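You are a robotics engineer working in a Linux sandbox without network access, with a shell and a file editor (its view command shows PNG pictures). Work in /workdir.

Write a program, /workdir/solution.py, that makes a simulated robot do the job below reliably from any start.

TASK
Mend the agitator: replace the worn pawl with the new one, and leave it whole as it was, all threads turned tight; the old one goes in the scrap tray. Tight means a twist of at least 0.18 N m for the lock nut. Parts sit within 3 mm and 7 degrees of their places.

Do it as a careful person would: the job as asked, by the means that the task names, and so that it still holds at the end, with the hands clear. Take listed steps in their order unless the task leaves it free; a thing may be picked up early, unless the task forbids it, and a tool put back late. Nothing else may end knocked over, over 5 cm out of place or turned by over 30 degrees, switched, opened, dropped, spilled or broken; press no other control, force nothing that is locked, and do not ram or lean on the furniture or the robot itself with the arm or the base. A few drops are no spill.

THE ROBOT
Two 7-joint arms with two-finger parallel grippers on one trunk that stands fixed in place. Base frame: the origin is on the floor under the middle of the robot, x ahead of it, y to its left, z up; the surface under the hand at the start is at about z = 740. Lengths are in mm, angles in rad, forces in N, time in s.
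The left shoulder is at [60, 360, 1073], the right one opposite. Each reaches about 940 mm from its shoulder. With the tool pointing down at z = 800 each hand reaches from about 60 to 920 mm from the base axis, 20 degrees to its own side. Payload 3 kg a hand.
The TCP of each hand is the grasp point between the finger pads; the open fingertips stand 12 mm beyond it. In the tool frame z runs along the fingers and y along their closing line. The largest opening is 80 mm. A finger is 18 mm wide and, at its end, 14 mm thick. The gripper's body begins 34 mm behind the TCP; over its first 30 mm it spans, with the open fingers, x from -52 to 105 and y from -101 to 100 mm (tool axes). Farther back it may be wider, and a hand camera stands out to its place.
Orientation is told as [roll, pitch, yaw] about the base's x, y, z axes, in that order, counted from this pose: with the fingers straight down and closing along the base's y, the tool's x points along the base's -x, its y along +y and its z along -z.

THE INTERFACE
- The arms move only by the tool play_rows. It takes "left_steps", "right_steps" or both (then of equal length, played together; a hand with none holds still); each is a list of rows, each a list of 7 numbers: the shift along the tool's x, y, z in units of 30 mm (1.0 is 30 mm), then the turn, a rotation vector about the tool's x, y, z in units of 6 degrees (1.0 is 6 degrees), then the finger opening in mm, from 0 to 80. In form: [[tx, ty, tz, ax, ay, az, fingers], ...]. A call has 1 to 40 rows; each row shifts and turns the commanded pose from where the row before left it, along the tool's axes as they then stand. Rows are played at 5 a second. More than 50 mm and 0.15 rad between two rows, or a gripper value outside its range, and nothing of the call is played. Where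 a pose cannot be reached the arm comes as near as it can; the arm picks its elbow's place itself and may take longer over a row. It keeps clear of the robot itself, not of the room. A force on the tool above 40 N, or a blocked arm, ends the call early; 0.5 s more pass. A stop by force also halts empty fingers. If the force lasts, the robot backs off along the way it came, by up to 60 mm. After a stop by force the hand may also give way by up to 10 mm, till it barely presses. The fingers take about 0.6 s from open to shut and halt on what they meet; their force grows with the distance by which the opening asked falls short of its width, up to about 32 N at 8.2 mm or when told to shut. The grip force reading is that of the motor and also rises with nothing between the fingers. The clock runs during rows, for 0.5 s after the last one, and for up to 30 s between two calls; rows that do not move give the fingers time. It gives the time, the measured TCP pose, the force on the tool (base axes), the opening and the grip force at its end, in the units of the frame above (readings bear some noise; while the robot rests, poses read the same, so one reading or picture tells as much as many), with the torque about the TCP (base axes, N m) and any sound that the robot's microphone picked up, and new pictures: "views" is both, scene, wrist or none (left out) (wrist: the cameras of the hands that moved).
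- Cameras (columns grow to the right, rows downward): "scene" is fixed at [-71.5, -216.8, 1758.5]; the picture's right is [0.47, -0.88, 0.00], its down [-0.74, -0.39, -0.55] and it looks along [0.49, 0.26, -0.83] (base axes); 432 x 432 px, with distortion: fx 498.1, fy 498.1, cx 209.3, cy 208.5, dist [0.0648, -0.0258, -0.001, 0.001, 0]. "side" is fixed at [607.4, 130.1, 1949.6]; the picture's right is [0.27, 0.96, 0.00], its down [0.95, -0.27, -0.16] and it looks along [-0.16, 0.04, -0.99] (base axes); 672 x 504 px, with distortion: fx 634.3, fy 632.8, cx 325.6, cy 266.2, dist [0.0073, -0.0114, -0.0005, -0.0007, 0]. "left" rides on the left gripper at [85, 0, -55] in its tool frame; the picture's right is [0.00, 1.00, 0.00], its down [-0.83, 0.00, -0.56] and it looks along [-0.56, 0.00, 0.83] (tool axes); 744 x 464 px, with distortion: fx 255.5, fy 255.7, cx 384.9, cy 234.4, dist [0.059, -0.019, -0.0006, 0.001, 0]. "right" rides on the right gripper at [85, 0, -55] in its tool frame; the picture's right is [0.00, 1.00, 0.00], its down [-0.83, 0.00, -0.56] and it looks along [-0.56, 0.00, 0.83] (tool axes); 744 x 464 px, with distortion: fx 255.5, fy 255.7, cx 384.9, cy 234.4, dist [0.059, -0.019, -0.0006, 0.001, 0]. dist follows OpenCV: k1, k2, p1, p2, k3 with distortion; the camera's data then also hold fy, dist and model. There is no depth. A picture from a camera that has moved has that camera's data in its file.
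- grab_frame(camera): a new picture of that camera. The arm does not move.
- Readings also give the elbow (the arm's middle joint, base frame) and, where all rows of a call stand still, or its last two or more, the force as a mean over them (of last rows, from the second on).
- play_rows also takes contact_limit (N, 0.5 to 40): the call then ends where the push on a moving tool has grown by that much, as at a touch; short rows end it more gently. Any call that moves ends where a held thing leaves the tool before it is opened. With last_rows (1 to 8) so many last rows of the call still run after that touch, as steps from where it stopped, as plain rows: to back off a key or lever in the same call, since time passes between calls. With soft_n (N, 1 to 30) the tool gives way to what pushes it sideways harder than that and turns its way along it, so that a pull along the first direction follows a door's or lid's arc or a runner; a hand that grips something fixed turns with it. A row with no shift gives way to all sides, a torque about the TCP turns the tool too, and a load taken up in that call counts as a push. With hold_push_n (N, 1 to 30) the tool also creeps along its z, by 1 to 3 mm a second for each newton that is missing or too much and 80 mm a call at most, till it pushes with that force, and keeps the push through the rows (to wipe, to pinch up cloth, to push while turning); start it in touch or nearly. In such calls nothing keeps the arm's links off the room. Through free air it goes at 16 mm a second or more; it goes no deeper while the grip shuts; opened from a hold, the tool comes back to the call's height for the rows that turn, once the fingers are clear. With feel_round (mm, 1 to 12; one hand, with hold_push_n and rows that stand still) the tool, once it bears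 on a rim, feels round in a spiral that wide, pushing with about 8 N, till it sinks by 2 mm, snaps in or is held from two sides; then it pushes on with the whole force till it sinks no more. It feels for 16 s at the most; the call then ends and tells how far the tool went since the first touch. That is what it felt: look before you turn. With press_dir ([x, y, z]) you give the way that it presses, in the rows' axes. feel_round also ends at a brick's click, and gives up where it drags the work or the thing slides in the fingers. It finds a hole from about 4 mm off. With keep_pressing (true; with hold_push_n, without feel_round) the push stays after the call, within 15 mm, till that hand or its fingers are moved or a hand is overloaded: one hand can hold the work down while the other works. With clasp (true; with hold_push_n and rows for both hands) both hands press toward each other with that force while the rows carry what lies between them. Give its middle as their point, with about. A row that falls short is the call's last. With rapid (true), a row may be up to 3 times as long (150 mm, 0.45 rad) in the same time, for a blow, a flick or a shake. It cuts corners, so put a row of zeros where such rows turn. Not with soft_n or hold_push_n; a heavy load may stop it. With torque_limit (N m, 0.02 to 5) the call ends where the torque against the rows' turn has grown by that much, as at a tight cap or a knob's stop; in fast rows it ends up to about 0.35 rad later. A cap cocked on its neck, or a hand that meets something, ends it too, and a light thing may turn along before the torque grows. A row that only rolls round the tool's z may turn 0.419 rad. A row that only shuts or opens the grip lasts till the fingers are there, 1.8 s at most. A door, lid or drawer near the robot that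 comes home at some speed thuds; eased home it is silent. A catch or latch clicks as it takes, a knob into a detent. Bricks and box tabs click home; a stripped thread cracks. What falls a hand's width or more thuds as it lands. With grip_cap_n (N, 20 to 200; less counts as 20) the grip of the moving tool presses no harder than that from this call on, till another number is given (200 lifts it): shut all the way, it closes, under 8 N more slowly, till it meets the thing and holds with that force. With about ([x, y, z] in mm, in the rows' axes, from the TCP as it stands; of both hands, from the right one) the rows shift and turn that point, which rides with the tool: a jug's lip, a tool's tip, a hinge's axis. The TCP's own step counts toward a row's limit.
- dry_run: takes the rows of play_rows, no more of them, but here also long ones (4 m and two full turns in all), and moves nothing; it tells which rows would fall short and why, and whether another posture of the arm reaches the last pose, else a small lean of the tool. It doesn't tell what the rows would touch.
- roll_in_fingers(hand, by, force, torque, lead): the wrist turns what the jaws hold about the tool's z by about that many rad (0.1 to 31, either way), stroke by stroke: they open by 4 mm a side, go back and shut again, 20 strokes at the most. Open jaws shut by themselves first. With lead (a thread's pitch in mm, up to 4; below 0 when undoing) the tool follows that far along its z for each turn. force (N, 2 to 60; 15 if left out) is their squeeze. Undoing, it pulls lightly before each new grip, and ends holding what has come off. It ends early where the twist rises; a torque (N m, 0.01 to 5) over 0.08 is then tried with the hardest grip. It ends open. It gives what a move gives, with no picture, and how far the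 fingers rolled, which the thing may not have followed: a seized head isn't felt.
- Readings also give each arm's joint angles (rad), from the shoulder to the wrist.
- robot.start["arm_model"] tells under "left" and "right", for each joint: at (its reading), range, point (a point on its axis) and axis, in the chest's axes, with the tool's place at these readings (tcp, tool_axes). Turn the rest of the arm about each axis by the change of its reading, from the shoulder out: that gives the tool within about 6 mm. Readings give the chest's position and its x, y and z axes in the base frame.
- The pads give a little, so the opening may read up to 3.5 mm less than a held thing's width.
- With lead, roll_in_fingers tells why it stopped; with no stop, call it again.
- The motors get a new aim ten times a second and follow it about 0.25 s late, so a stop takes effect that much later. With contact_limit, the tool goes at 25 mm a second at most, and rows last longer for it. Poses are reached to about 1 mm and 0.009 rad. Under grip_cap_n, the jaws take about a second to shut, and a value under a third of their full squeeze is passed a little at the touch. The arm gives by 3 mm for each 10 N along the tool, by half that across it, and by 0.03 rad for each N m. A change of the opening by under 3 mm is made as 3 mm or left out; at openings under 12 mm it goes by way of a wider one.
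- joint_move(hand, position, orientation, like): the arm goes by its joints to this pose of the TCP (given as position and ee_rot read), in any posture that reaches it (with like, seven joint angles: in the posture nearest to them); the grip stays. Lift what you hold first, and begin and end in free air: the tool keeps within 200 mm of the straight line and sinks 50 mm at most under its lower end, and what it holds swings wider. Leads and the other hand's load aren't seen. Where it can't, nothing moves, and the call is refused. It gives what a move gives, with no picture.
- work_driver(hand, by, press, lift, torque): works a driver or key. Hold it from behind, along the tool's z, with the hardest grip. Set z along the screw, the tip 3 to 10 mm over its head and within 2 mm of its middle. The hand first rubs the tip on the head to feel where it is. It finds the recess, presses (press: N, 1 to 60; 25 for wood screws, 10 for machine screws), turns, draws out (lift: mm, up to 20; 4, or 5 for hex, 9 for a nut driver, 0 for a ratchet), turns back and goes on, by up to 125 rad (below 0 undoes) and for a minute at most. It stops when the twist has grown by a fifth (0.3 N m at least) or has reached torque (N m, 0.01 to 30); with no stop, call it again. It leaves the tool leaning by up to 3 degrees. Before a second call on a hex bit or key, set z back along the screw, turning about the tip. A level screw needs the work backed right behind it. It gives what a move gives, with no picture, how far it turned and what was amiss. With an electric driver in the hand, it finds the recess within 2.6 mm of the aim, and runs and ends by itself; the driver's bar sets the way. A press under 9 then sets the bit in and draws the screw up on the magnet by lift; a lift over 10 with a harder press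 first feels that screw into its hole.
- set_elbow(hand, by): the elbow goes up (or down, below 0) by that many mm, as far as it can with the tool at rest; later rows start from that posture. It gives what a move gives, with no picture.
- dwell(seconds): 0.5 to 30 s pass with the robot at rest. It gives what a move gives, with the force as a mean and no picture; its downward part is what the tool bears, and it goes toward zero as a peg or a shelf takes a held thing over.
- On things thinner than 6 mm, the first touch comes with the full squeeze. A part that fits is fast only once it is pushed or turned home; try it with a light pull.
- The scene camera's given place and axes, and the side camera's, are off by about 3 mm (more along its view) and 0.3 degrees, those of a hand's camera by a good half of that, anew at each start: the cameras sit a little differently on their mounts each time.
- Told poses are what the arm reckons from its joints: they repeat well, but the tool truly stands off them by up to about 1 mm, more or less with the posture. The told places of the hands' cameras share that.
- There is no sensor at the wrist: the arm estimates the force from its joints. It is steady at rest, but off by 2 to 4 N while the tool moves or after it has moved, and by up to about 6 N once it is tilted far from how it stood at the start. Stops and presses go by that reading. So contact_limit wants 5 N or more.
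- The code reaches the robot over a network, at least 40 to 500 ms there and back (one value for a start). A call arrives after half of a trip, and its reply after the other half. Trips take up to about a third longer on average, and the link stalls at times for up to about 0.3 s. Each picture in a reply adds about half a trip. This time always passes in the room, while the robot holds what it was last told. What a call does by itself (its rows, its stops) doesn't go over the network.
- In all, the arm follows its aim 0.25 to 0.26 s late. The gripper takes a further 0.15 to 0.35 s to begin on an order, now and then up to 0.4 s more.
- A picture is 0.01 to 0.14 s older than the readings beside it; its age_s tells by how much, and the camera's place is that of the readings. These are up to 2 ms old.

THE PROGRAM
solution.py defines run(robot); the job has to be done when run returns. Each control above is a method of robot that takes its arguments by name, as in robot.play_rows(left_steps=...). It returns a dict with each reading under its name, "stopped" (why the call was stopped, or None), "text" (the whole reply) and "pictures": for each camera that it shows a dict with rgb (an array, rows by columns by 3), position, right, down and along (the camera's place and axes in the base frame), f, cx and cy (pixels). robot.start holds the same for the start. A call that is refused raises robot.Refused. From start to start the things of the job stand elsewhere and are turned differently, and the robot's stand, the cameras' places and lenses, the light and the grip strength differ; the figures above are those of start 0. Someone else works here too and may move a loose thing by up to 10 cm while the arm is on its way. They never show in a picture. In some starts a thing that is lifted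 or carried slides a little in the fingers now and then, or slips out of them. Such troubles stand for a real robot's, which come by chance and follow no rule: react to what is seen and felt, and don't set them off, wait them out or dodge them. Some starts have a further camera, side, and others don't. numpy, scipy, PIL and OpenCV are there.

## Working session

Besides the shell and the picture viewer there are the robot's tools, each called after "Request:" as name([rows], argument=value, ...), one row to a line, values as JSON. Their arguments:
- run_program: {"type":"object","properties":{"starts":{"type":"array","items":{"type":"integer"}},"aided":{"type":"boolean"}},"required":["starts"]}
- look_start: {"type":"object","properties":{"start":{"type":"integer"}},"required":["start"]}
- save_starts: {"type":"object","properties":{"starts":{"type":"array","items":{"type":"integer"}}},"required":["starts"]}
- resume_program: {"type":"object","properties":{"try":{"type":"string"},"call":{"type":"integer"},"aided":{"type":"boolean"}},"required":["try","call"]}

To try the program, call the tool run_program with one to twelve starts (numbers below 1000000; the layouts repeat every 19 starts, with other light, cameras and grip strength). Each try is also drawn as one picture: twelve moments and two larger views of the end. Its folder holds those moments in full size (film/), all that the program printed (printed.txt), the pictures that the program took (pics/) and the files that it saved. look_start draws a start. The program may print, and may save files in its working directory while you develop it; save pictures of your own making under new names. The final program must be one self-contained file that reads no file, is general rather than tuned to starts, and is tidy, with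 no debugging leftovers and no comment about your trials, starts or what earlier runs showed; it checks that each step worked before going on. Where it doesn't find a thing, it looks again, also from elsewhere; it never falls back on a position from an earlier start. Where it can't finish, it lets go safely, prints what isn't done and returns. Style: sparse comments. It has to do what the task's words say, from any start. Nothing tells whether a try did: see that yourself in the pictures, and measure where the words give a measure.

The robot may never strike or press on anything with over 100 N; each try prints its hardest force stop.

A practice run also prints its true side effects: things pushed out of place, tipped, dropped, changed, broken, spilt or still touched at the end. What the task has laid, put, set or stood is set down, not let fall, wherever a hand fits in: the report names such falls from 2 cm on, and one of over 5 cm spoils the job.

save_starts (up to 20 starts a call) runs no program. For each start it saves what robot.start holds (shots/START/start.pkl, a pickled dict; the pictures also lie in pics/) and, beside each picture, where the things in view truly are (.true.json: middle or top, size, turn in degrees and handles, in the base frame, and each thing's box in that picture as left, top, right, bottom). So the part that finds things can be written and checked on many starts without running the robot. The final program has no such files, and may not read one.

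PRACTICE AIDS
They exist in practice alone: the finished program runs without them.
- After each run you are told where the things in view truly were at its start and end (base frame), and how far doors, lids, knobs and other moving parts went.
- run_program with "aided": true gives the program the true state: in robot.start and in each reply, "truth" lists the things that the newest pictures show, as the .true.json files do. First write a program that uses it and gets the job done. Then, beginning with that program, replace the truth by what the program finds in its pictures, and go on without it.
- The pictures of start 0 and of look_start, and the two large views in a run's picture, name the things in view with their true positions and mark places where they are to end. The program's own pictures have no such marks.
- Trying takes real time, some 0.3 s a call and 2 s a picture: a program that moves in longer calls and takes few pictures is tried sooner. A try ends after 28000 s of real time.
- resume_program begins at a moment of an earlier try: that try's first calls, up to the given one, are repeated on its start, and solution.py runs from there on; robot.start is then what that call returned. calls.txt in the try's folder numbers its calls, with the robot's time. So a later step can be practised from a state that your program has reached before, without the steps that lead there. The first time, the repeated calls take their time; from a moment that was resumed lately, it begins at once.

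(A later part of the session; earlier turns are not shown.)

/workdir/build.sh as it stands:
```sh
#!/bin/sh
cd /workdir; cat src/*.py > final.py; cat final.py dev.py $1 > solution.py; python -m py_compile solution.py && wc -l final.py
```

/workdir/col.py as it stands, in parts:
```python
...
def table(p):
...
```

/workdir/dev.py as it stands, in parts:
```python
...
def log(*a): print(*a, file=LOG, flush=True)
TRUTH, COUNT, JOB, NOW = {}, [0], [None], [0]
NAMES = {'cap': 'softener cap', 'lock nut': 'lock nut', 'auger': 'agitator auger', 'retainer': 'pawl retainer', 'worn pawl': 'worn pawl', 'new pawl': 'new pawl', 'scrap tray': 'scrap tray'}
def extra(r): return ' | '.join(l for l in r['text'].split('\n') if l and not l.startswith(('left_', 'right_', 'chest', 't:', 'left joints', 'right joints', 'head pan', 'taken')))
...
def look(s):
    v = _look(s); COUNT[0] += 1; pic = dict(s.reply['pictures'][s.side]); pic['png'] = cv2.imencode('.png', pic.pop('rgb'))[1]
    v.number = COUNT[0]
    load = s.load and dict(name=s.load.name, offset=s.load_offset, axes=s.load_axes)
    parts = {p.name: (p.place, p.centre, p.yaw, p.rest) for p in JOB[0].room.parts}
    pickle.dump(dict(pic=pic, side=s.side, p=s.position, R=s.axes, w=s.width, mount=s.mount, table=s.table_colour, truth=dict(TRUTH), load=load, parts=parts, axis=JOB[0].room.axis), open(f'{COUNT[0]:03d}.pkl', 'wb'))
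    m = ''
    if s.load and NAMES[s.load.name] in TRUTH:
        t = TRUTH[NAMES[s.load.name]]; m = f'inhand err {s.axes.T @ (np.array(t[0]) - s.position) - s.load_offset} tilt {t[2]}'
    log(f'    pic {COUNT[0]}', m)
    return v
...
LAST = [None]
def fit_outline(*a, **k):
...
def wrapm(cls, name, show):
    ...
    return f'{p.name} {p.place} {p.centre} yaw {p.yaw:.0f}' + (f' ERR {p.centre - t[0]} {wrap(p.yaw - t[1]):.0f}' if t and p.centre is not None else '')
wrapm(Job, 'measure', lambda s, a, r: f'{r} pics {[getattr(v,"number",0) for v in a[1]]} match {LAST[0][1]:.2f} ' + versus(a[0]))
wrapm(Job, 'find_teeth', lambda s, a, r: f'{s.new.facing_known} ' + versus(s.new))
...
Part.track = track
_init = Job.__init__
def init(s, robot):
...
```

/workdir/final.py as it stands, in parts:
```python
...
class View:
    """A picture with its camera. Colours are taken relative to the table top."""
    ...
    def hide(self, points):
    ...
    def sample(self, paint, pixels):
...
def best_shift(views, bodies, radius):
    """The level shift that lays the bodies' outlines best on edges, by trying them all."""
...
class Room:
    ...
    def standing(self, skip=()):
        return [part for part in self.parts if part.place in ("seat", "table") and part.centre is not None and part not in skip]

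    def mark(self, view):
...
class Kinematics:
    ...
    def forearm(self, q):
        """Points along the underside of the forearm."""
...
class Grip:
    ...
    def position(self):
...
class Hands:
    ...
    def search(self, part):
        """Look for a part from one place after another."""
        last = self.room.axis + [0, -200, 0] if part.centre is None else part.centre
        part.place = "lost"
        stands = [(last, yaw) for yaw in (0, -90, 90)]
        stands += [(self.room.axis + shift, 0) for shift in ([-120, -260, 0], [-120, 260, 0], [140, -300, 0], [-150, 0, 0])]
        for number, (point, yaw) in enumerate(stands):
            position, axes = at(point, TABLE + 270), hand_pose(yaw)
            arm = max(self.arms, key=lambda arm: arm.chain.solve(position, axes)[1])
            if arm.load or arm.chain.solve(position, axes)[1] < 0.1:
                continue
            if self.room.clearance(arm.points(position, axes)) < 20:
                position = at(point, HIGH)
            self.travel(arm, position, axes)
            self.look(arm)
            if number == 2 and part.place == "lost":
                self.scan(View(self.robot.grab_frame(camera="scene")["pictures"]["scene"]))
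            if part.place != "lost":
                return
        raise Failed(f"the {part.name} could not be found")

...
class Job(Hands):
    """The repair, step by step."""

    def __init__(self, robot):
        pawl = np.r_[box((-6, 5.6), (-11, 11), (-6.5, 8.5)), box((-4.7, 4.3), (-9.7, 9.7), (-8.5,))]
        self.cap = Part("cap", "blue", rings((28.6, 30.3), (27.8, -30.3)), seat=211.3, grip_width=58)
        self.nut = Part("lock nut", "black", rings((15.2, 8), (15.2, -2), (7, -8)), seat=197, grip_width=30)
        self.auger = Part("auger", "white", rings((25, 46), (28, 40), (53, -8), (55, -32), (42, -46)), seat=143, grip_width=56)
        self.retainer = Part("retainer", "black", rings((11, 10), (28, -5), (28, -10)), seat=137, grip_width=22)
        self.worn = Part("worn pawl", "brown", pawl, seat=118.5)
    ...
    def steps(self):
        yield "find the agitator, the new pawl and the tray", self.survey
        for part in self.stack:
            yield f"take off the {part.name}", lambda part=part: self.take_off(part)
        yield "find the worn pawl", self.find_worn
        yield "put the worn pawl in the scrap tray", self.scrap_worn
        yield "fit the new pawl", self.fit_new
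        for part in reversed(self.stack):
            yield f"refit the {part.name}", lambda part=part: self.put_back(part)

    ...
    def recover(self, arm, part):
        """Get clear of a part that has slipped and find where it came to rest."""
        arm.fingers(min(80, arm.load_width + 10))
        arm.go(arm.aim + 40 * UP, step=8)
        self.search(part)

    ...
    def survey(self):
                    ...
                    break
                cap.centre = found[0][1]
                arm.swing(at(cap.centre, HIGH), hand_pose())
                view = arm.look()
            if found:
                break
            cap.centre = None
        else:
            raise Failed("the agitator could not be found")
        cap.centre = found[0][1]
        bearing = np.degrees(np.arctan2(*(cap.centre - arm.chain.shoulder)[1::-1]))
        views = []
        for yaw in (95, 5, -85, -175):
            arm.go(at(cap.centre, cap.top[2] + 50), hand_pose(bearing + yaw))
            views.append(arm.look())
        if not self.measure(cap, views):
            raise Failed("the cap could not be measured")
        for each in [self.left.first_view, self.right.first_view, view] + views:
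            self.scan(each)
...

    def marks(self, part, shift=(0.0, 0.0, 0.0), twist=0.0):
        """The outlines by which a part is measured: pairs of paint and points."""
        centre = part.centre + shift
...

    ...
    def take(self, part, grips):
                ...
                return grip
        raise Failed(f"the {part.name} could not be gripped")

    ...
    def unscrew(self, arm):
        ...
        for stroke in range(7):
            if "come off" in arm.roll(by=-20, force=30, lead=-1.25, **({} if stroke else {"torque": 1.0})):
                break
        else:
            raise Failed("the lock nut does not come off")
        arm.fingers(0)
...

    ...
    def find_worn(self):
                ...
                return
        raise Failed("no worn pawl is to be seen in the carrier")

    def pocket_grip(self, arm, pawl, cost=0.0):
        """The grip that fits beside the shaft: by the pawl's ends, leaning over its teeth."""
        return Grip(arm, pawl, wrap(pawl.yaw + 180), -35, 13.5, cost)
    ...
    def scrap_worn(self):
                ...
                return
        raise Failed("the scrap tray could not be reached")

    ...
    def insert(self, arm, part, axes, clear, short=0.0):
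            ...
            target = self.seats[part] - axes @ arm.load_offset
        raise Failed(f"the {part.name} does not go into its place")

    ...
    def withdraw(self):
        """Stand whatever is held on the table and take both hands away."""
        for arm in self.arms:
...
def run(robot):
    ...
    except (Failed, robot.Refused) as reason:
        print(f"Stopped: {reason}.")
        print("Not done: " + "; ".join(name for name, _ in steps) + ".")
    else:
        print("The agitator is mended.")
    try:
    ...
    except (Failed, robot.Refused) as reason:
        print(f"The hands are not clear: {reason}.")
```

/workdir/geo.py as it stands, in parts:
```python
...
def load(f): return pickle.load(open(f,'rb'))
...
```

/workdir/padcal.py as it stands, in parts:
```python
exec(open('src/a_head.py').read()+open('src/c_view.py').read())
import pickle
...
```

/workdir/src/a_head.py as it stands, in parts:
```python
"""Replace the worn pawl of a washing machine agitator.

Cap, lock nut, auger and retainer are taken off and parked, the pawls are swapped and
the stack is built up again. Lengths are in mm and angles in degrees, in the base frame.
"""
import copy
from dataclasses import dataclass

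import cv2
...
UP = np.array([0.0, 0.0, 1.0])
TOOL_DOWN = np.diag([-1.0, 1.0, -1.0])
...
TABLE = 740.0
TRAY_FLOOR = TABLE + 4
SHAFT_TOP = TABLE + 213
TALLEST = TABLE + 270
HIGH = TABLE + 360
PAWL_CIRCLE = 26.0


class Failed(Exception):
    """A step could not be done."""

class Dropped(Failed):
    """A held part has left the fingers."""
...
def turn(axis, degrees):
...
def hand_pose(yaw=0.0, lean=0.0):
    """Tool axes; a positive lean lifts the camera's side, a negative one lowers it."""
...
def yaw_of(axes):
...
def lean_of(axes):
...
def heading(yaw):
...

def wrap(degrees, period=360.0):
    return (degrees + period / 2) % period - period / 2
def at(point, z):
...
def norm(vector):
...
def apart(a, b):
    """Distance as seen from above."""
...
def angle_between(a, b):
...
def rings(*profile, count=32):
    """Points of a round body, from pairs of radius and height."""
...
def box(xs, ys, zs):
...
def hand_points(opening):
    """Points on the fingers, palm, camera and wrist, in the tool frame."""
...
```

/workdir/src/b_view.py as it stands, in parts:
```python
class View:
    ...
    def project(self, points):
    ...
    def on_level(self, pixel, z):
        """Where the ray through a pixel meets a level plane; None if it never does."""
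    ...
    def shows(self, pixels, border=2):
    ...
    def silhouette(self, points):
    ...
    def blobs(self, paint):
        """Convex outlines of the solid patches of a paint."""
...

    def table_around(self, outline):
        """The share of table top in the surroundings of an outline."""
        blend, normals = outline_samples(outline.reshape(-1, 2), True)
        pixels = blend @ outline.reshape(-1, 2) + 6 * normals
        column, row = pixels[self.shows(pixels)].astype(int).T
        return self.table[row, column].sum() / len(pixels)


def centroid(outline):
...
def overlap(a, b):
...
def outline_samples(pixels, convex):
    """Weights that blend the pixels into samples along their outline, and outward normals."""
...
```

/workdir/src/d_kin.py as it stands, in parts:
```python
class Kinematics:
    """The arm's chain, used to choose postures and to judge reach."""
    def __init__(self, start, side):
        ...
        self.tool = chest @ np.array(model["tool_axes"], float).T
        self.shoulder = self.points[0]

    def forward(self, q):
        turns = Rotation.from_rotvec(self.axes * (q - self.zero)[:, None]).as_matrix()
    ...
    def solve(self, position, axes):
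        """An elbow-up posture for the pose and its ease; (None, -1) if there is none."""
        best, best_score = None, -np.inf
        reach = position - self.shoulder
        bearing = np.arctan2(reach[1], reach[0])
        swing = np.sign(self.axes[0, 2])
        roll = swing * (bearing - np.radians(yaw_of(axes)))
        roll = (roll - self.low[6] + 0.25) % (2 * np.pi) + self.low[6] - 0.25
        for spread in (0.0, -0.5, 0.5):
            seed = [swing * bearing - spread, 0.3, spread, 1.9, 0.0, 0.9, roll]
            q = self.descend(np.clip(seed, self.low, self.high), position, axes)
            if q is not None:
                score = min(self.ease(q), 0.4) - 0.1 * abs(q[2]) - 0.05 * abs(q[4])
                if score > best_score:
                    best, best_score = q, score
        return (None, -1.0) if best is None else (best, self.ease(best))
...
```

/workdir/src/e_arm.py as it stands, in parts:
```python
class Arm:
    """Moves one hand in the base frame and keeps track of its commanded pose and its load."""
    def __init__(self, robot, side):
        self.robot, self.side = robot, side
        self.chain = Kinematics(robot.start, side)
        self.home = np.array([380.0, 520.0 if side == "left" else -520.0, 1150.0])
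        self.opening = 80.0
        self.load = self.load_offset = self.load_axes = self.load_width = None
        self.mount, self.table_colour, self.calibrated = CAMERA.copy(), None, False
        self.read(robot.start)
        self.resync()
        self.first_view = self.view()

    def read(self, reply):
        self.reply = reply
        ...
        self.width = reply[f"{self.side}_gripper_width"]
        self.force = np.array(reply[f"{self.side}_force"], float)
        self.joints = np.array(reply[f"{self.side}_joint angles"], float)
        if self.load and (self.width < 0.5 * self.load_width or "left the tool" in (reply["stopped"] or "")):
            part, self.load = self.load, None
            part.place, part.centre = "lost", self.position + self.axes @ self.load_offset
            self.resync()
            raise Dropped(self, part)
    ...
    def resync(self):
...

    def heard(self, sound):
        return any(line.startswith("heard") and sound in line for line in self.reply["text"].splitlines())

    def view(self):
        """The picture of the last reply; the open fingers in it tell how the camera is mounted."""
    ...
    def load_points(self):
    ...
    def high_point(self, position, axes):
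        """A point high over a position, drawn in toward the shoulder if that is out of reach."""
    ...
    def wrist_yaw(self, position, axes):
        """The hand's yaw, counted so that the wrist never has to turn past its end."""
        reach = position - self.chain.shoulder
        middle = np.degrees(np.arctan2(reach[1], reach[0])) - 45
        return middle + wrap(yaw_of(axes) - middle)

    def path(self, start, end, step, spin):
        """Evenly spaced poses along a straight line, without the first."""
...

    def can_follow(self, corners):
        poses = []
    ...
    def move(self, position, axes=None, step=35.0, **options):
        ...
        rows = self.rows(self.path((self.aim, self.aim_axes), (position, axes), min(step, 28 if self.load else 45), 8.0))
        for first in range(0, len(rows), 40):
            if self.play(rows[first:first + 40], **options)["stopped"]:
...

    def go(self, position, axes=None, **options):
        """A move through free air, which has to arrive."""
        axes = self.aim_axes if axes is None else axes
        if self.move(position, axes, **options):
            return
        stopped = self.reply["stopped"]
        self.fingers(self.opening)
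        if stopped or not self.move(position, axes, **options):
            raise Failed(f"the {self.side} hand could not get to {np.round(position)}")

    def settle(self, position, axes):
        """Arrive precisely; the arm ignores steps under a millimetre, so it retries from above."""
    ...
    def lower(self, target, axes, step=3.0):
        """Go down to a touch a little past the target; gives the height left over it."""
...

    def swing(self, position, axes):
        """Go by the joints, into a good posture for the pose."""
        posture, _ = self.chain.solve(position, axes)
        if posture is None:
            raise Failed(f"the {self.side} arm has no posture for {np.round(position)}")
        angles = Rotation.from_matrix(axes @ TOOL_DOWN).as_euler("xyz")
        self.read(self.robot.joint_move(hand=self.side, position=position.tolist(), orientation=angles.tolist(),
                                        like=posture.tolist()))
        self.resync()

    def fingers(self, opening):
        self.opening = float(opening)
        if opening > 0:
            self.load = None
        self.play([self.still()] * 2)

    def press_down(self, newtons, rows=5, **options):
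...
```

```bash
cd /workdir && cp -r src src_old && python - <<'EOF'
import re
p='src/a_head.py'; s=open(p).read()
s=s.replace('''class Dropped(Failed):''','''class Unreachable(Failed):
    """A hand can't get to a pose."""


class Misplaced(Failed):
    """A part that was let go is not where it belongs."""


class Dropped(Failed):''')
s=s.replace('''def wrap(degrees''','''def bearing(vector):
    return float(np.degrees(np.arctan2(vector[1], vector[0])))


def wrap(degrees''')
s=s.replace("PAWL_CIRCLE = 26.0\n","PAWL_CIRCLE = 26.0\nPLATE = 112.0\n")
open(p,'w').write(s)
p='src/b_view.py'; s=open(p).read()
s=s.replace('''    def table_around(self, outline):
        """The share of table top in the surroundings of an outline."""
        blend, normals = outline_samples(outline.reshape(-1, 2), True)
        pixels = blend @ outline.reshape(-1, 2) + 6 * normals
        column, row = pixels[self.shows(pixels)].astype(int).T
        return self.table[row, column].sum() / len(pixels)
''','''    def table_share(self, pixels):
        column, row = pixels[self.shows(pixels)].astype(int).T
        return self.table[row, column].sum() / len(pixels)

    def table_around(self, outline):
        blend, normals = outline_samples(outline.reshape(-1, 2), True)
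        return self.table_share(blend @ outline.reshape(-1, 2) + 6 * normals)
''')
open(p,'w').write(s)
EOF
cat > src/c_part.py <<'EOF'


class Part:
    """A loose thing: its shape about its middle, where it is and how it lies.

    level is the height of its middle when fitted, perch how much higher it sits when merely laid on.
    neck and waist are height and width of where it is held when upright and when toppled.
    place is "seat", "table", "hand", "tray" or "lost"; doubt is how far off the centre may be.
    tumbled says that it may lie any way up, examined that this has been checked from close by.
    """

    def __init__(self, name, paint, points, level=0.0, perch=0.0, neck=(0, None), waist=(0, None), tilts=(90, 180)):
        self.name, self.paint, self.points = name, paint, points
        self.level, self.perch, self.neck, self.waist = TABLE + level, perch, neck, waist
        self.round_body = len(points) > 30
        self.rests = [np.eye(3)] + [turn("y", tilt) @ turn("z", spin) for tilt in tilts
                                    for spin in ((0,) if self.round_body or tilt == 180 else (0, 90, 180, 270))]
        self.place, self.centre, self.yaw, self.rest, self.doubt = "seat", None, 0.0, self.rests[0], np.inf
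        self.tumbled = self.examined = False
        self.seat, self.misses = None, []

    @property
    def axes(self):
        return turn("z", self.yaw) @ self.rest

    @property
    def upright(self):
        return self.rest[2, 2] > 0.99

    @property
    def lying(self):
        return abs(self.rest[2, 2]) < 0.99

    @property
    def has_yaw(self):
        return self.lying or not self.round_body

    @property
    def half_height(self):
        return float(-(self.points @ self.rest[2]).min())

    @property
    def top(self):
        return at(self.centre, self.body()[:, 2].max())

    @property
    def radius(self):
        return float(np.linalg.norm((self.points @ self.rest.T)[:, :2], axis=1).max())

    def body(self, shift=(0.0, 0.0, 0.0), twist=0.0):
        return self.centre + shift + self.points @ (turn("z", twist) @ self.axes).T

    def posed(self, centre, yaw, rest):
        other = copy.copy(self)
        other.place, other.centre, other.yaw, other.rest = "table", centre, yaw, rest
        return other

    def lay(self, spot, axes, level=TABLE):
        """Take the pose into which the part sinks when it is let go with these axes."""
        if self.round_body:
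            axes = axes @ turn("z", bearing(-axes[2]))
        self.rest = max(self.rests, key=lambda rest: rest[2] @ axes[2])
        self.yaw = bearing(axes @ self.rest[0])
        self.place, self.centre = "table", at(spot, level + self.half_height)

    def lose(self):
        self.place, self.tumbled, self.examined = "lost", True, False

    def sightings(self, view, level=TABLE):
        """Copies of the part in the poses that would explain a patch of the picture, the best first."""
        found = []
        for outline in view.blobs(self.paint):
            if level == TABLE and view.table_around(outline) < 0.35:
                continue
            for rest in self.rests if self.tumbled else self.rests[:1]:
                points = self.points @ rest.T
                height = level - points[:, 2].min()
                middle = view.on_level(centroid(outline), height)
                if middle is None or not 0.3 < cv2.contourArea(view.silhouette(middle + points)) / cv2.contourArea(outline) < 3:
                    continue
                trials = []
                for yaw in [self.yaw] if self.round_body and abs(rest[2, 2]) > 0.99 else range(0, 360, 10):
                    turned = points @ turn("z", yaw).T
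                    seen = view.on_level(centroid(view.silhouette(middle + turned)), height)
                    if seen is not None:
                        trial = self.posed(2 * middle - seen, yaw, rest)
                        trials.append((overlap(outline, view.silhouette(trial.centre + turned)) + self.likeness(trial), trial))
                found += sorted(trials, key=lambda trial: -trial[0])[:1]
        return [trial for match, trial in sorted(found, key=lambda trial: -trial[0]) if match > 0.72]

    def likeness(self, other):
        """A small bonus that settles for the known way up where outlines can't tell."""
        return 0.015 * (self.axes[:, 2] @ other.axes[:, 2] - 1)

    def track(self, view, others, farthest):
        """Take the part's place from a picture, where that knows better."""
        taken = [other for other in others if other.paint == self.paint]
        found = []
        for seen in self.sightings(view):
            distance = norm(seen.centre - view.origin)
            seen.doubt = 0.02 * distance + 0.15 * seen.radius
            if (distance < farthest and view.shows(view.project(seen.body()), 6).all()
                    and sum(apart(seen.centre, miss) < 25 for miss in self.misses) < 2
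                    and all(apart(seen.centre, other.centre) > other.radius for other in taken)):
                found.append(seen)
        if self.place != "lost":
            same = [seen for seen in found if apart(seen.centre, self.centre) < seen.doubt + self.doubt]
            if same:
                found = same if same[0].doubt < self.doubt else []
            elif view.table_share(view.project(self.centre + 0.6 * self.points @ self.axes.T)) > 0.3:
                found = [seen for seen in found if apart(seen.centre, self.centre) < 160]
            else:
                found = []
        if found:
            self.adopt(found[0])
            self.examined = False

    def adopt(self, other):
        self.place, self.centre, self.yaw, self.rest, self.doubt = "table", other.centre, other.yaw, other.rest, other.doubt


class Room:
    """The free table top and what stands in the hands' way."""

    CELL = 10.0
    CORNER = np.array([0.0, -900.0])
    AGITATOR = ((110, 30), (90, 55), (70, 80), (52, 100), (40, 128), (20, SHAFT_TOP - TABLE))

    def __init__(self, parts):
        self.parts = parts
        self.axis = None
        index = np.stack(np.meshgrid(np.arange(130), np.arange(200), indexing="ij"), axis=-1)
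        self.cells = np.dstack([self.CORNER + self.CELL * index, np.full(index.shape[:2], TABLE)])
        self.bare = np.zeros(index.shape[:2], bool)
        self.explained = np.zeros_like(self.bare)
        self.from_edge = self.from_tall = self.wall = None

    def distances(self, point):
        return np.linalg.norm(self.cells[..., :2] - point[:2], axis=-1)

    def standing(self, skip=()):
        names = [part.name for part in skip]
        return [part for part in self.parts if part.place in ("seat", "table") and part.centre is not None and part.name not in names]

    def on_plate(self, part):
        return np.abs(part.body() - self.axis)[:, :2].max(axis=1).min() < PLATE + 4

    def mark(self, view):
        """Note the bare table that a picture shows; what is never seen bare counts as tall."""
        pixels = view.project(self.cells)
        shown = view.shows(pixels)
        column, row = pixels[shown].round().astype(int).T
        self.bare[shown] |= view.table[row, column]
        for centre, radius in [(self.axis, 150)] + [(part.centre, part.radius) for part in self.standing()]:
            self.explained |= self.distances(centre) < radius + 25
        clear = ndimage.binary_opening(self.bare | self.explained, iterations=2)
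        clear = ndimage.binary_closing(clear, iterations=2)
        self.from_edge = self.CELL * ndimage.distance_transform_edt(clear)
        self.wall = np.percentile(self.cells[clear][:, 1], 99) - 60
        near_edge = np.percentile(np.nonzero(clear)[0], 1) + 3
        clear[:int(near_edge)] = True
        self.from_tall = self.CELL * (ndimage.distance_transform_edt(clear) - ndimage.distance_transform_edt(~clear))

    def obstacles(self, points, skip=(), agitator=True):
        """For each thing on the table, the points' level distances from it and its height."""
        index = (points[..., :2] - self.CORNER) / self.CELL
        yield ndimage.map_coordinates(self.from_tall, np.moveaxis(index, -1, 0), order=1, mode="nearest"), TALLEST
        columns = [(part.centre, part.radius, part.top[2]) for part in self.standing(skip) if agitator or part.place != "seat"]
        columns += [(self.axis, radius, TABLE + height) for radius, height in self.AGITATOR if agitator]
        for centre, radius, top in columns:
            yield np.linalg.norm(points[..., :2] - centre[:2], axis=-1) - radius, top

    def clearance(self, points, skip=(), agitator=True):
        """The least gap between the points and the things on the table or the wall at its end."""
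        gaps = [np.maximum(distance, points[:, 2] - top) for distance, top in self.obstacles(points, skip, agitator)]
        return float(np.min(gaps + [self.wall - points[:, 1]]))

    def safe_height(self, points, margin=15.0):
        heights = [np.where(distance < margin, top, TABLE + margin) for distance, top in self.obstacles(points)]
        return np.max(heights, axis=0) + margin

    def free_spots(self, part, near):
        """Spots with room for the part, the roomy ones close to a point first."""
        edge = self.from_edge - part.radius
        plate = np.abs(self.cells - self.axis)[..., :2].max(axis=-1) - PLATE - 10
        gap = np.min([plate] + [self.distances(other.centre) - other.radius for other in self.standing([part])], axis=0) - part.radius
        cost = 0.5 * self.distances(near) - np.minimum(gap, 70) - np.minimum(edge, 100)
        cost[(edge < 35) | (gap < 30) | (self.distances(self.axis) > 520)] = np.inf
        cost, cells = cost[::3, ::3].ravel(), self.cells[::3, ::3].reshape(-1, 3)
        return [cells[i] for i in np.argsort(cost) if np.isfinite(cost[i])]
EOF
python - <<'EOF'
p='/workdir/src/d_kin.py'; s=open(p).read()
s=s.replace('''        self.shoulder = self.points[0]
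''','''        self.shoulder = self.points[0]
        self.solved = {}
''')
s=s.replace('''        """An elbow-up posture for the pose and its ease; (None, -1) if there is none."""
        best, best_score = None, -np.inf
        reach = position - self.shoulder
        bearing = np.arctan2(reach[1], reach[0])
        swing = np.sign(self.axes[0, 2])
        roll = swing * (bearing - np.radians(yaw_of(axes)))
        roll = (roll - self.low[6] + 0.25) % (2 * np.pi) + self.low[6] - 0.25
        for spread in (0.0, -0.5, 0.5):
            seed = [swing * bearing - spread, 0.3, spread, 1.9, 0.0, 0.9, roll]
''','''        """An elbow-up posture for the pose and its ease; (None, -1) if there is none."""
        key = tuple(np.r_[position / 4, 30 * axes.ravel()].round())
        if key not in self.solved:
            self.solved[key] = self.best_posture(position, axes)
        return self.solved[key]

    def best_posture(self, position, axes):
        best, best_score = None, -np.inf
        swing = np.sign(self.axes[0, 2])
        way = swing * np.radians(bearing(position - self.shoulder))
        roll = (way - swing * np.radians(yaw_of(axes)) - self.low[6] + 0.25) % (2 * np.pi) + self.low[6] - 0.25
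        for spread in (0.0, -0.5, 0.5):
            seed = [way - spread, 0.3, spread, 1.9, 0.0, 0.9, roll]
''')
open(p,'w').write(s)

p='/workdir/src/e_arm.py'; s=open(p).read()
s=s.replace('''        self.robot, self.side = robot, side
        self.chain = Kinematics(robot.start, side)
        self.home = np.array([380.0, 520.0 if side == "left" else -520.0, 1150.0])
        self.opening = 80.0
''','''        self.robot, self.side, self.sign = robot, side, 1 if side == "left" else -1
        self.chain = Kinematics(robot.start, side)
        self.home = np.array([380.0, 520.0 * self.sign, 1150.0])
        self.opening, self.sounds = 80.0, ""
''')
s=s.replace('''        self.joints = np.array(reply[f"{self.side}_joint angles"], float)
''','''        self.sounds += "".join(line for line in reply["text"].splitlines() if line.startswith("heard"))
''')
s=s.replace('''        self.force = np.array(reply[f"{self.side}_force"], float)
''','')
s=s.replace('''            part.place, part.centre = "lost", self.position + self.axes @ self.load_offset
''','''            part.centre = self.position + self.axes @ self.load_offset
''')
s=s.replace('''    def heard(self, sound):
        return any(line.startswith("heard") and sound in line for line in self.reply["text"].splitlines())

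''','')
s=s.replace('''        reach = position - self.chain.shoulder
        middle = np.degrees(np.arctan2(reach[1], reach[0])) - 45
''','''        middle = bearing(position - self.chain.shoulder) - 45 * self.sign
''')
a=s.index('    def can_follow'); b=s.index('        for first in range(0, len(rows), 40)')
s=s[:a]+'''    def through(self, corners, step, spin):
        starts = [(self.aim, self.aim_axes)] + corners
        return [pose for start, end in zip(starts, corners) for pose in self.path(start, end, step, spin)]

    def can_follow(self, corners):
        poses = self.through(corners, 150, 30)
        poses = [poses[round(i)] for i in np.linspace(0, len(poses) - 1, min(len(poses), 40))]
        return "fall short" not in self.robot.dry_run(**{f"{self.side}_steps": self.rows(poses)})["text"]

    def move(self, position, axes=None, step=40.0, via=(), **options):
        """Go in a straight line, or by way of other poses; True if the move ran to its end."""
        axes = self.aim_axes if axes is None else axes
        rows = self.rows(self.through([*via, (position, axes)], min(step, 28) if self.load else step, 8.2))
'''+s[b:]
s=s.replace('''    def go(self, position, axes=None, **options):
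        """A move through free air, which has to arrive."""
        axes = self.aim_axes if axes is None else axes
        if self.move(position, axes, **options):
            return
        stopped = self.reply["stopped"]
        self.fingers(self.opening)
        if stopped or not self.move(position, axes, **options):
            raise Failed(f"the {self.side} hand could not get to {np.round(position)}")
''','''    def go(self, position, axes=None, step=40.0, via=()):
        """A move through free air, which has to arrive."""
        axes = self.aim_axes if axes is None else axes
        if self.move(position, axes, step, via):
            return
        stopped = self.reply["stopped"]
        self.fingers(self.opening)
        if stopped or norm(self.position - position) > 40 or not self.move(position, axes, step):
            raise Unreachable(f"the {self.side} hand could not get to {np.round(position)}")
''')
a=s.index('    def swing'); b=s.index('    def fingers')
s=s[:a]+'''    def swing(self, position, axes):
        """Go by the joints, into a good posture for the pose; False if there is no such way."""
        posture, _ = self.chain.solve(position, axes)
        if posture is None:
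            return False
        angles = Rotation.from_matrix(axes @ TOOL_DOWN).as_euler("xyz")
        try:
            self.read(self.robot.joint_move(hand=self.side, position=position.tolist(), orientation=angles.tolist(),
                                            like=posture.tolist()))
        except self.robot.Refused:
            return False
        self.resync()
        return True

'''+s[b:]
s=s.replace('''        self.resync()

    def roll''','''        self.resync()
        return self.reply["stopped"] or ""

    def roll''')
open(p,'w').write(s)
EOF
grep -h "sank\|two sides" runs/019_start*/log.txt runs/018_start*/log.txt | sed 's/.*} //' | cut -c1-260 | sort | uniq -c | sort -rn | head -8; grep -h "heard" runs/019_start*/log.txt | sed 's/.*heard/heard/' | cut -c1-90 | sort | uniq -c | sort -rn | head; python -c "
import pickle; s=pickle.load(open('/workdir/shots/0/start.pkl','rb')); print(s.keys()); print(repr(s.get('text'))[:100])"; cat moves.py
```

```text
      1 the right tool went since the first touch: [0.2, -0.9, 0.0] | stopped in row 5 (right hand): it sank and bears again, or is held from two sides; the commanded pose is now the measured one
      1 the right tool went since the first touch: [0.1, -1.3, 0.0] | stopped in row 5 (right hand): it sank and bears again, or is held from two sides; the commanded pose is now the measured one
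      1 the right tool went since the first touch: [-0.2, 1.2, 0.0] | stopped in row 5 (right hand): it sank and bears again, or is held from two sides; the commanded pose is now the measured one
      1 the left tool went since the first touch: [1.3, 0.3, 0.0] | stopped in row 5 (left hand): it sank and bears again, or is held from two sides; the commanded pose is now the measured one
      1 the left tool went since the first touch: [-1.9, 0.5, -0.3] | stopped in row 5 (left hand): it sank and bears again, or is held from two sides; the commanded pose is now the measured one
      1 the left tool went since the first touch: [-1.9, 0.0, 0.1] | stopped in row 5 (left hand): it sank and bears again, or is held from two sides; the commanded pose is now the measured one
      1 the left tool went since the first touch: [-1.8, 0.4, 0.1] | stopped in row 5 (left hand): it sank and bears again, or is held from two sides; the commanded pose is now the measured one
      1 the left tool went since the first touch: [-1.7, 0.2, 0.2] | stopped in row 5 (left hand): it sank and bears again, or is held from two sides; the commanded pose is now the measured one
     12 heard: pop
      4 heard: snap
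      1 heard: thud | stopped in row 10 (left hand): the held thing left the tool; the commanded p
dict_keys(['stopped', 'text', 't', 'left_position', 'left_ee_rot', 'left_force', 'left_moment', 'left_gripper_width', 'left_grasp_force', 'left_joint angles', 'left_elbow', 'right_position', 'right_ee_rot', 'right_force', 'right_moment', 'right_gripper_width', 'right_grasp_force', 'right_joint angles', 'right_elbow', 'chest position', 'chest axes', 'pictures', 'arm_model'])
't: 0.0\nleft_position: [474.2, 267.2, 1214.6]\nleft_ee_rot: [0.0, 0.0, 0.0]\nleft_force: [0.1, 0.2,
import glob,re,sys,numpy as np
for f in sorted(sum([glob.glob(f'runs/{r}*/log.txt') for r in sys.argv[1:]],[])):
    last={}; held=None; t=''
    for l in open(f):
        m=re.match(r'\s+#\d+ (\d+)s',l)
        if m: t=m[1]
        m=re.match(r'\s+truth (.*?) \[(.*?)\] (\S+) (\d+)',l)
        if m:
            p=np.array(eval(m[2])); q=last.get(m[1])
            if q is not None and abs(p[2]-q[0][2])<2 and np.hypot(*(p-q[0])[:2])>2.9: print(f[5:-8],t,m[1],q[0],'->',p,'yaw',q[1],m[3])
            last[m[1]]=(p,m[3])
```

```bash
cd /workdir && python - <<'EOF'
p='src/a_head.py'; s=open(p).read()
s=s.replace("import copy\n","import copy\nfrom contextlib import suppress\n")
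open(p,'w').write(s)
p='src/c_part.py'; s=open(p).read()
s=s.replace('''    @property
    def axes(self):
        return turn("z", self.yaw) @ self.rest
''','''    def __eq__(self, other):
        return self.name == other.name

    @property
    def axes(self):
        return turn("z", self.yaw) @ self.rest
''',1)
s=s.replace('''        names = [part.name for part in skip]
        return [part for part in self.parts if part.place in ("seat", "table") and part.centre is not None and part.name not in names]
''','''        return [part for part in self.parts if part.place in ("seat", "table") and part.centre is not None and part not in skip]
''')
s=s.replace('''            if (distance < farthest and view.shows(view.project(seen.body()), 6).all()
                    and sum(apart(seen.centre, miss) < 25 for miss in self.misses) < 2
''','''            if (distance < farthest and view.shows(view.project(seen.body()), 6).all() and not self.ruled_out(seen.centre)
''')
s=s.replace('''    def sightings(self''','''    def ruled_out(self, point):
        return sum(apart(point, miss) < 25 for miss in self.misses) > 1

    def sightings(self''')
s=s.replace("        self.from_edge = self.from_tall = self.wall = None\n","        self.from_edge = self.from_tall = np.full(self.bare.shape, 1e3)\n        self.wall = np.inf\n")
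s=s.replace("        columns += [(self.axis, radius, TABLE + height) for radius, height in self.AGITATOR if agitator]\n","        if agitator and self.axis is not None:\n            columns += [(self.axis, radius, TABLE + height) for radius, height in self.AGITATOR]\n")
open(p,'w').write(s)
p='src/e_arm.py'; s=open(p).read()
s=s.replace('''        self.opening, self.sounds = 80.0, ""
''','''        self.opening, self.sounds, self.barred = 80.0, "", []
''')
s=s.replace('''            raise Unreachable(f"the {self.side} hand could not get to {np.round(position)}")
''','''            self.give_up(position, axes)

    def give_up(self, position, axes):
        self.barred.append((position, axes))
        raise Unreachable(f"the {self.side} hand could not get to {np.round(position)}")

    def is_barred(self, position, axes):
        return any(apart(position, point) < 45 and angle_between(axes, pose) < 14 for point, pose in self.barred)
''')
open(p,'w').write(s)
EOF
cat > src/f_hands.py <<'EOF'


@dataclass(eq=False)
class Grip:
    """A way to take a part: by a point on its axis, height over its middle, that lies depth beyond the TCP."""

    arm: Arm
    part: Part
    yaw: float
    lean: float
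    height: float
    depth: float
    cost: float = 0.0
    spare: float = 24.0

    @property
    def axes(self):
        return hand_pose(self.yaw, self.lean)

    @property
    def position(self):
        point = self.part.centre + self.height * self.part.axes[:, 2] - self.depth * self.axes[:, 2]
        return at(point, max(point[2], TABLE + 2.5 - (hand_points(80) @ self.axes[2]).min()))

    @property
    def width(self):
        _, width = self.part.neck if self.part.upright else self.part.waist
        return width or float(np.ptp(self.part.body() @ self.axes[:, 1]))

    @property
    def opening(self):
        return min(80.0, self.width + self.spare)

    def clears_palm(self):
        return ((self.part.body() - self.position) @ self.axes[:, 2]).min() > -33

    def lookouts(self):
        """Where the hand looks from: high up, with the camera over the part, and just over it."""
        position = self.position
        hover = position + 135 * UP + (25 + (0.4 if self.lean > 0 else 1.3) * self.lean) * heading(self.yaw)
        over = self.part.top - self.axes @ [68.0, 0.0, 50.0]
        near = at(position, max(self.part.top[2] + 32, position[2] + 28))
        if abs(self.lean) > 22:
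            return [hover, near]
        return [over, near] if self.part.place == "seat" else [hover, over, near]


class Hands:
    """Moving, searching, gripping and setting down, with both arms."""

    def __init__(self, robot, parts):
        self.robot = robot
        self.arms = self.left, self.right = Arm(robot, "left"), Arm(robot, "right")
        self.room = Room(parts)

    def other(self, arm):
        return self.right if arm is self.left else self.left

    def rate(self, arm, positions, axes, points, skip=(), agitator=True):
        """Room round the hand and ease of the arm, each the least over the positions."""
        room = min(self.room.clearance(position + points @ axes.T, skip, agitator) for position in positions)
        ease = np.inf
        for position in positions:
            if room < 2 or ease < 0 or arm.is_barred(position, axes):
                return room, -1.0
            posture, here = arm.chain.solve(position, axes)
            ease = min(ease, here)
            if posture is not None:
                room = min(room, self.room.clearance(arm.chain.forearm(posture), skip))
        return room, ease

    def best_grip(self, grips, least_room=3.0, least_ease=0.08):
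        best, best_score = None, -np.inf
        for grip in sorted(grips, key=lambda grip: grip.cost):
            if 2 - grip.cost <= best_score:
                break
            room, ease = self.rate(grip.arm, [grip.position] + grip.lookouts(), grip.axes, hand_points(grip.opening),
                                   [grip.part], grip.part.place != "seat")
            score = min(room / 25, 1) + min(ease / 0.4, 1) - grip.cost
            if room >= least_room and ease >= least_ease and score > best_score and grip.clears_palm():
                best, best_score = grip, score
        return best

    def route(self, arm, goal, axes):
        """Poses along a clear way, from over the hand to the goal. A load is carried low."""
        start = at(arm.aim, 0), arm.aim_axes
        poses = [start] + arm.path(start, (at(goal, 0), axes), 16 if arm.load else 30, 8)
        points = np.array([arm.points(*pose) for pose in poses])
        least = ndimage.maximum_filter1d((self.room.safe_height(points) - points[..., 2]).max(axis=1), 3)
        straight = np.linspace(arm.aim[2], goal[2], len(poses))
        if arm.load:
            straight[1:-1] = TABLE
        index = np.arange(len(poses))
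        heights = (np.maximum(least, straight) - 22 * np.abs(index[:, None] - index)).max(axis=1)
        return [(at(position, z), pose) for (position, pose), z in zip(poses, heights)] + [(goal, axes)]

    def follow(self, arm, route):
        first, *across, last, goal = route
        for (position, axes), via in ((first, ()), (last, across), (goal, ())):
            if norm(position - arm.aim) > 1.5 or angle_between(axes, arm.aim_axes) > 1:
                arm.go(position, axes, via=via)

    def rise(self, arm):
        if arm.aim[2] < HIGH - 5:
            self.follow(arm, self.route(arm, arm.high_point(arm.aim, arm.aim_axes), arm.aim_axes))

    def go_home(self, arm):
        if norm(arm.position - arm.home) > 20:
            self.rise(arm)
            if not arm.swing(arm.home, hand_pose()):
                arm.move(arm.home, hand_pose())

    def travel(self, arm, goal, axes, onward=()):
        """Go to a pose, in a posture from which the onward positions can be reached too."""
        self.go_home(self.other(arm))
        high, home = (arm.high_point(goal, axes), axes), (arm.home, hand_pose())
        ways = [[], [high], [home, high]]
        if abs(lean_of(axes) - lean_of(arm.axes)) > 25 and not arm.load:
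            ways.pop(0)
        for swings in ways:
            for pose in swings:
                self.rise(arm)
                arm.swing(*pose)
            route = self.route(arm, goal, axes)
            if arm.can_follow(route + [(position, axes) for position in onward]):
                return self.follow(arm, route)
        arm.give_up(goal, axes)

    def scan(self, view, arm=None, farthest=800):
        """Follow the things on the table in a picture."""
        view = copy.copy(view)
        view.hidden = view.hidden.copy()
        view.hide(self.room.axis + rings((112, 14), (58, 150), (20, SHAFT_TOP - TABLE)))
        if arm and arm.load:
            view.hide(arm.position + (arm.load_offset + 1.3 * (arm.load_points() - arm.load_offset)) @ arm.axes.T)
        for part in self.room.parts:
            if part.place in ("table", "lost"):
                part.track(view, self.room.standing([part]), farthest)
        self.room.mark(view)

    def look(self, arm):
        view = arm.look()
        self.scan(view, arm)
        return view

    def look_over(self, point, yaw):
        """A picture of the table round a point; None if no hand gets there."""
        position, axes = at(point, TABLE + 270), hand_pose(yaw)
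        if self.room.clearance(position + hand_points(80) @ axes.T) < 20:
            position = at(point, HIGH)
        arm = max(self.arms, key=lambda arm: arm.chain.solve(position, axes)[1])
        if self.rate(arm, [position], axes, hand_points(80))[1] < 0.1:
            return None
        with suppress(Unreachable):
            arm.opening = 80.0
            self.travel(arm, position, axes)
            return self.look(arm)

    def search(self, part):
        """Look for a lost part from one place after another; True once it is seen."""
        axis = self.room.axis
        last = axis + [0, -200, 0] if part.centre is None else part.centre
        stands = [(last, yaw) for yaw in (0, -90, 90)]
        stands += [(axis + [x, y, 0], yaw) for x, y, yaw in ((-120, 260, 0), (60, 170, -40), (-150, 0, 0), (-120, -260, 0),
                                                             (60, -170, 40), (140, -330, 0))]
        for point, yaw in stands:
            self.look_over(point, yaw)
            if part.place != "lost":
                return True
        for arm in self.arms:
            self.go_home(arm)
        self.scan(View(self.robot.grab_frame(camera="scene")["pictures"]["scene"]), farthest=1600)
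        return part.place != "lost"

    def approach(self, grip):
        """Come down over a part, looking; gives the last two views, or None if the part is elsewhere."""
        arm, planned, views = grip.arm, grip.part.centre, []
        arm.opening = grip.opening
        first, *onward = grip.lookouts()
        self.travel(arm, first, grip.axes, onward + [grip.position])
        for number in range(len(onward) + 1):
            if number:
                arm.go(grip.lookouts()[number], grip.axes)
            views.append(self.look(arm))
            if apart(grip.part.centre, planned) > 20:
                return None
        return views[-2:]

    def close_on(self, grip):
        """Go down from the last lookout and take the part; False if the fingers don't find it."""
        arm, part = grip.arm, grip.part
        slack = 7 if part.tumbled else 3
        arm.settle(grip.position + 8 * UP, grip.axes)
        if not arm.move(grip.position, grip.axes, step=3, contact_limit=6):
            arm.move(grip.position, grip.axes, step=3, contact_limit=6)
        if arm.position[2] < grip.position[2] + slack:
            arm.fingers(0)
            if abs(arm.width + 0.8 - grip.width) < slack:
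                self.hold(arm, part)
                return True
            arm.fingers(grip.opening)
        arm.go(grip.lookouts()[-1], grip.axes, step=15)
        return False

    def hold(self, arm, part):
        arm.load, arm.load_width, part.place, part.misses = part, arm.width, "hand", []
        arm.load_offset = arm.axes.T @ (part.centre - arm.position) * [1, 0, 1]
        arm.load_axes = arm.aim_axes.T @ part.axes

    def standing_pose(self, arm, spot, axes, level=TABLE):
        """Where the TCP is when the load stands on a spot."""
        return at(spot - axes @ arm.load_offset, level - arm.points(np.zeros(3), axes)[:, 2].min())

    def can_stand(self, arm, spot, axes, level=TABLE, skip=(), least_room=15.0, least_ease=0.25):
        position = self.standing_pose(arm, spot, axes, level)
        points = np.r_[hand_points(min(80, arm.load_width + 24)), arm.load_points()]
        room, ease = self.rate(arm, [position, position + 135 * UP], axes, points, skip)
        return room >= least_room and ease >= least_ease

    def places(self, arm, poses, near, suits):
        """Spots and hand poses for standing the load: easy ones that suit it first."""
        spots, part = self.room.free_spots(arm.load, near), copy.copy(arm.load)
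        for least_ease, choice, reach, choosy in ((0.5, 3, 25, True), (0.35, 5, 60, True), (0.2, 12, 150, True),
                                                  (0.2, 5, 60, False), (0.1, 12, 150, False)):
            for spot in spots[:reach]:
                for axes in poses[:choice]:
                    part.lay(spot, axes @ arm.load_axes)
                    if self.can_stand(arm, spot, axes, least_ease=least_ease) and (not choosy or suits(part)):
                        yield spot, axes

    def put_on_table(self, arm, yaw, lean, near, suits=lambda part: True):
        """Stand the load on a free spot, with the hand's yaw as near to the given one as may be."""
        poses = [hand_pose(yaw + slack, lean) for slack in sorted(range(-150, 181, 30), key=abs)]
        for _ in range(6):
            spot, axes = next(self.places(arm, poses, near, suits), (None, None))
            if spot is None:
                break
            with suppress(Unreachable):
                target = self.standing_pose(arm, spot, axes)
                self.travel(arm, target + 40 * UP, axes, [target])
                self.look(arm)
                if self.can_stand(arm, spot, axes, least_room=8, least_ease=0):
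                    return self.set_down(arm, spot, axes)
        raise Failed(f"there is no free place for the {arm.load.name}")

    def set_down(self, arm, spot, axes, level=TABLE):
        part = arm.load
        arm.lower(self.standing_pose(arm, spot, axes, level), axes, step=4)
        part.lay(arm.position + arm.axes @ arm.load_offset, arm.axes @ arm.load_axes, level)
        part.doubt, part.examined = (20.0, False) if part.tumbled else (2.0, part.examined)
        arm.fingers(min(80, arm.load_width + (24 if level == TABLE else 10)))
        arm.move(at(arm.aim, max(part.top[2] + 32, arm.aim[2] + 28)), step=15)
EOF
cat > src/g_job.py <<'EOF'


@dataclass
class Seat:
    """Where a part sat, and the hand that took it from there."""

    centre: np.ndarray
    yaw: float
    arm: Arm
    axes: np.ndarray


class Job(Hands):
    """The repair, step by step."""

    def __init__(self, robot):
        pawl = np.r_[box((-6, 5.6), (-11, 11), (-6.5, 8.5)), box((-4.7, 4.3), (-9.7, 9.7), (-8.5,))]
        tray = np.r_[box((-60, 60), (-39, 39), (-14, 14)), box((-54, 54), (-45, 45), (-14, 14))]
        self.cap = Part("cap", "blue", rings((28.6, 30.3), (27.8, -30.3)), 211.3, perch=3, neck=(13.5, 58), waist=(0, 57))
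        self.nut = Part("lock nut", "black", rings((15.2, 8), (15.2, -2), (7, -8)), 197, perch=8, neck=(6, 30), waist=(3, 30))
        self.auger = Part("auger", "white", rings((25, 46), (28, 40), (53, -8), (55, -32), (42, -46)), 143,
                          neck=(40, 56), waist=(38, 56), tilts=(117, 180))
        self.retainer = Part("retainer", "black", rings((11, 10), (28, -5), (28, -10)), 137,
                             neck=(8.8, 22), waist=(-7.5, 56), tilts=(140, 180))
        self.worn = Part("worn pawl", "brown", pawl, 118.5)
        self.new = Part("new pawl", "orange", pawl, 118.5)
        self.tray = Part("scrap tray", "red", tray, tilts=())
        self.new.place = self.tray.place = "lost"
        self.stack = [self.cap, self.nut, self.auger, self.retainer]
        super().__init__(robot, self.stack + [self.worn, self.new, self.tray])

    def steps(self):
        yield "find the agitator, the new pawl and the tray", self.survey
        for part in self.stack:
            yield f"take off the {part.name}", lambda part=part: self.take_off(part)
        yield "find the worn pawl", self.find_worn
        yield "put the worn pawl in the scrap tray", self.scrap_worn
        yield "fit the new pawl", self.fit_new
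        for part in reversed(self.stack):
            yield f"refit the {part.name}", lambda part=part: self.put_back(part)

    def carry_out(self, step):
        """Do a step, and take it up again after a slip or a bad fit."""
        for tries_left in range(5, -1, -1):
            try:
                return step()
            except (Dropped, Misplaced) as trouble:
                if not tries_left:
                    raise
                print(f"Trying again: {trouble}.")
                if isinstance(trouble, Dropped):
                    self.recover(trouble.arm, trouble.part)

    def recover(self, arm, part):
        """Get clear of a part that has slipped and find where it came to rest."""
        part.lose()
        arm.fingers(min(80, arm.load_width + 10))
        arm.move(arm.aim + 40 * UP, step=8)
        self.locate(part)

    # Looking

    def first_views(self):
        yield from (arm.first_view for arm in self.arms)
        yield from (View(picture) for name, picture in self.robot.start["pictures"].items() if name in ("scene", "side"))
        for x, y in ((600, 250), (450, 100), (650, 50), (450, 400)):
            self.left.swing(np.array([x, y, HIGH + 80]), hand_pose())
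            yield self.left.look()

    def survey(self):
        arm, cap = self.left, self.cap
        level = cap.level - cap.half_height
        self.go_home(self.right)
        for view in self.first_views():
            for _ in range(3):
                found = cap.sightings(view, level)
                if not found or cap.centre is not None and apart(found[0].centre, cap.centre) < 10:
                    break
                cap.centre = found[0].centre
                if not arm.swing(at(cap.centre, HIGH), hand_pose()):
                    arm.move(at(cap.centre, HIGH), hand_pose())
                view = arm.look()
            if found:
                break
            cap.centre = None
        else:
            raise Failed("the agitator could not be found")
        cap.centre, views = found[0].centre, []
        for yaw in (95, 5, -85, -175):
            arm.move(at(cap.centre, cap.top[2] + 50), hand_pose(bearing(cap.centre - arm.chain.shoulder) + yaw))
            views.append(arm.look())
        if not self.measure(cap, views):
            raise Failed("the cap could not be measured")
        self.set_axis(cap)
        for each in [self.left.first_view, self.right.first_view, view] + views:
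            self.scan(each)
        for part in (self.new, self.tray):
            self.find(part)

    def set_axis(self, part):
        self.room.axis = at(part.centre, TABLE)
        for other in self.stack:
            if other.place == "seat" and other != part:
                other.centre = at(part.centre, other.level)

    def marks(self, part, shift=(0.0, 0.0, 0.0), twist=0.0):
        """The outlines by which a part is measured: pairs of paint and points."""
        centre = part.centre + shift
        if part.place != "seat":
            if part == self.auger and part.upright:
                return [("dark", centre + rings((4.8, 46)))]
            return [(part.paint, part.body(shift, twist))]
        if part in (self.cap, self.nut):
            return [("blue" if part == self.cap else "dark", part.body(shift))]
        if part == self.new:
            return [("orange", part.body(shift, twist).clip([-np.inf, -np.inf, TABLE + 115], np.inf))]
        base = centre - (part.level - TABLE) * UP
        if part == self.auger:
            return [("light", base + rings((108.7, 12), count=64))]
        carrier = rings((37.6, 115), (37.6, 100), count=48)
        if part == self.retainer:
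            return [("dark", base + carrier)]
        base = base - PAWL_CIRCLE * heading(part.yaw + twist)
        pawl = box((PAWL_CIRCLE - 6, PAWL_CIRCLE + 5.6), (-11, 11), (115, 127))
        return [("dark", base + carrier)] + [("orange", base + pawl @ turn("z", part.yaw + twist + yaw).T)
                                             for yaw in (90, 180, 270)]

    def measure(self, part, views, lift=1.0):
        """Fit a part's place to close views; lift is the doubt about its height. Gives the match, 0 if it is poor."""
        shift = best_shift(views[:1], self.marks(part), 12)
        change, match = fit_outline(views, lambda change: self.marks(part, shift + change[:3], change[3]),
                                    (3, 3, lift, 8 if part.has_yaw else 0.01))
        if match < 0.45:
            return 0.0
        part.centre, part.yaw, part.doubt = part.centre + shift + change[:3], part.yaw + change[3], 1.0
        return match

    def find(self, part):
        """Get hold of a lost part's place: on the table, in the tray or back on its seat."""
        if part.place != "lost" or self.search(part):
            return
        if part == self.worn and self.in_tray(self.look_over(self.tray.centre, 0)):
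            part.place = "tray"
        elif part.seat and not part.ruled_out(part.seat.centre):
            self.note_seated(part, part.perch)
        else:
            raise Failed(f"the {part.name} could not be found")

    def note_seated(self, part, height=0.0):
        part.place, part.centre, part.yaw, part.rest = "seat", part.seat.centre + height * UP, part.seat.yaw, part.rests[0]
        part.tumbled = False

    def miss(self, part):
        """Note that a part isn't where or how it was thought to be."""
        part.misses.append(part.centre)
        if part.place == "table" or part.seat and part.ruled_out(part.centre):
            part.lose()

    def unsure(self, part):
        return part.place == "lost" or part.place == "table" and not part.examined and (part.tumbled or part == self.new)

    def locate(self, part):
        """Make sure of where a part is and how it lies."""
        for _ in range(8):
            self.find(part)
            if not self.unsure(part):
                return
            with suppress(Unreachable):
                self.examine(part)
        raise Failed(f"the {part.name} could not be made out")

    def examine(self, part):
        """Find out from close by which way up a part lies and where it faces."""
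        depth = max(np.ptp(part.points @ rest[2]) for rest in part.rests) + 4 - part.half_height
        liked = 70 * len(part.misses)
        grip = self.best_grip(Grip(arm, part, liked + yaw, lean, 0, depth, abs(lean) / 40 + abs(yaw) / 400, spare=80)
                              for arm in self.arms for yaw in range(-180, 180, 30) for lean in (0, -20, 20))
        if grip is None:
            return self.miss(part)
        views = self.approach(grip)
        if views is None:
            return
        trials = [seen for seen in part.sightings(views[0]) if apart(seen.centre, part.centre) < 25] if part.tumbled else [part]
        best, best_match = None, 0.0
        for trial in trials:
            match = self.measure(trial, views, 4 if part.tumbled else 1) + part.likeness(trial)
            lift = trial.centre[2] - trial.half_height - TABLE
            if match > best_match and -3 < lift < (10 if self.room.on_plate(trial) else 2.5):
                best, best_match = trial, match
        if best is None:
            return self.miss(part)
        part.adopt(best)
        part.examined = True
        if part == self.new and not part.lying:
            self.find_teeth(views[0])
        if part == self.cap and not part.lying:
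            part.rest = part.rests[-1 if self.shows_socket(views[0]) else 0]
        if not part.examined:
            part.misses.append(self.room.axis + [0, 0, 0] - 1e3)
        elif part.upright and not self.room.on_plate(part):
            part.tumbled = False

    def find_teeth(self, view):
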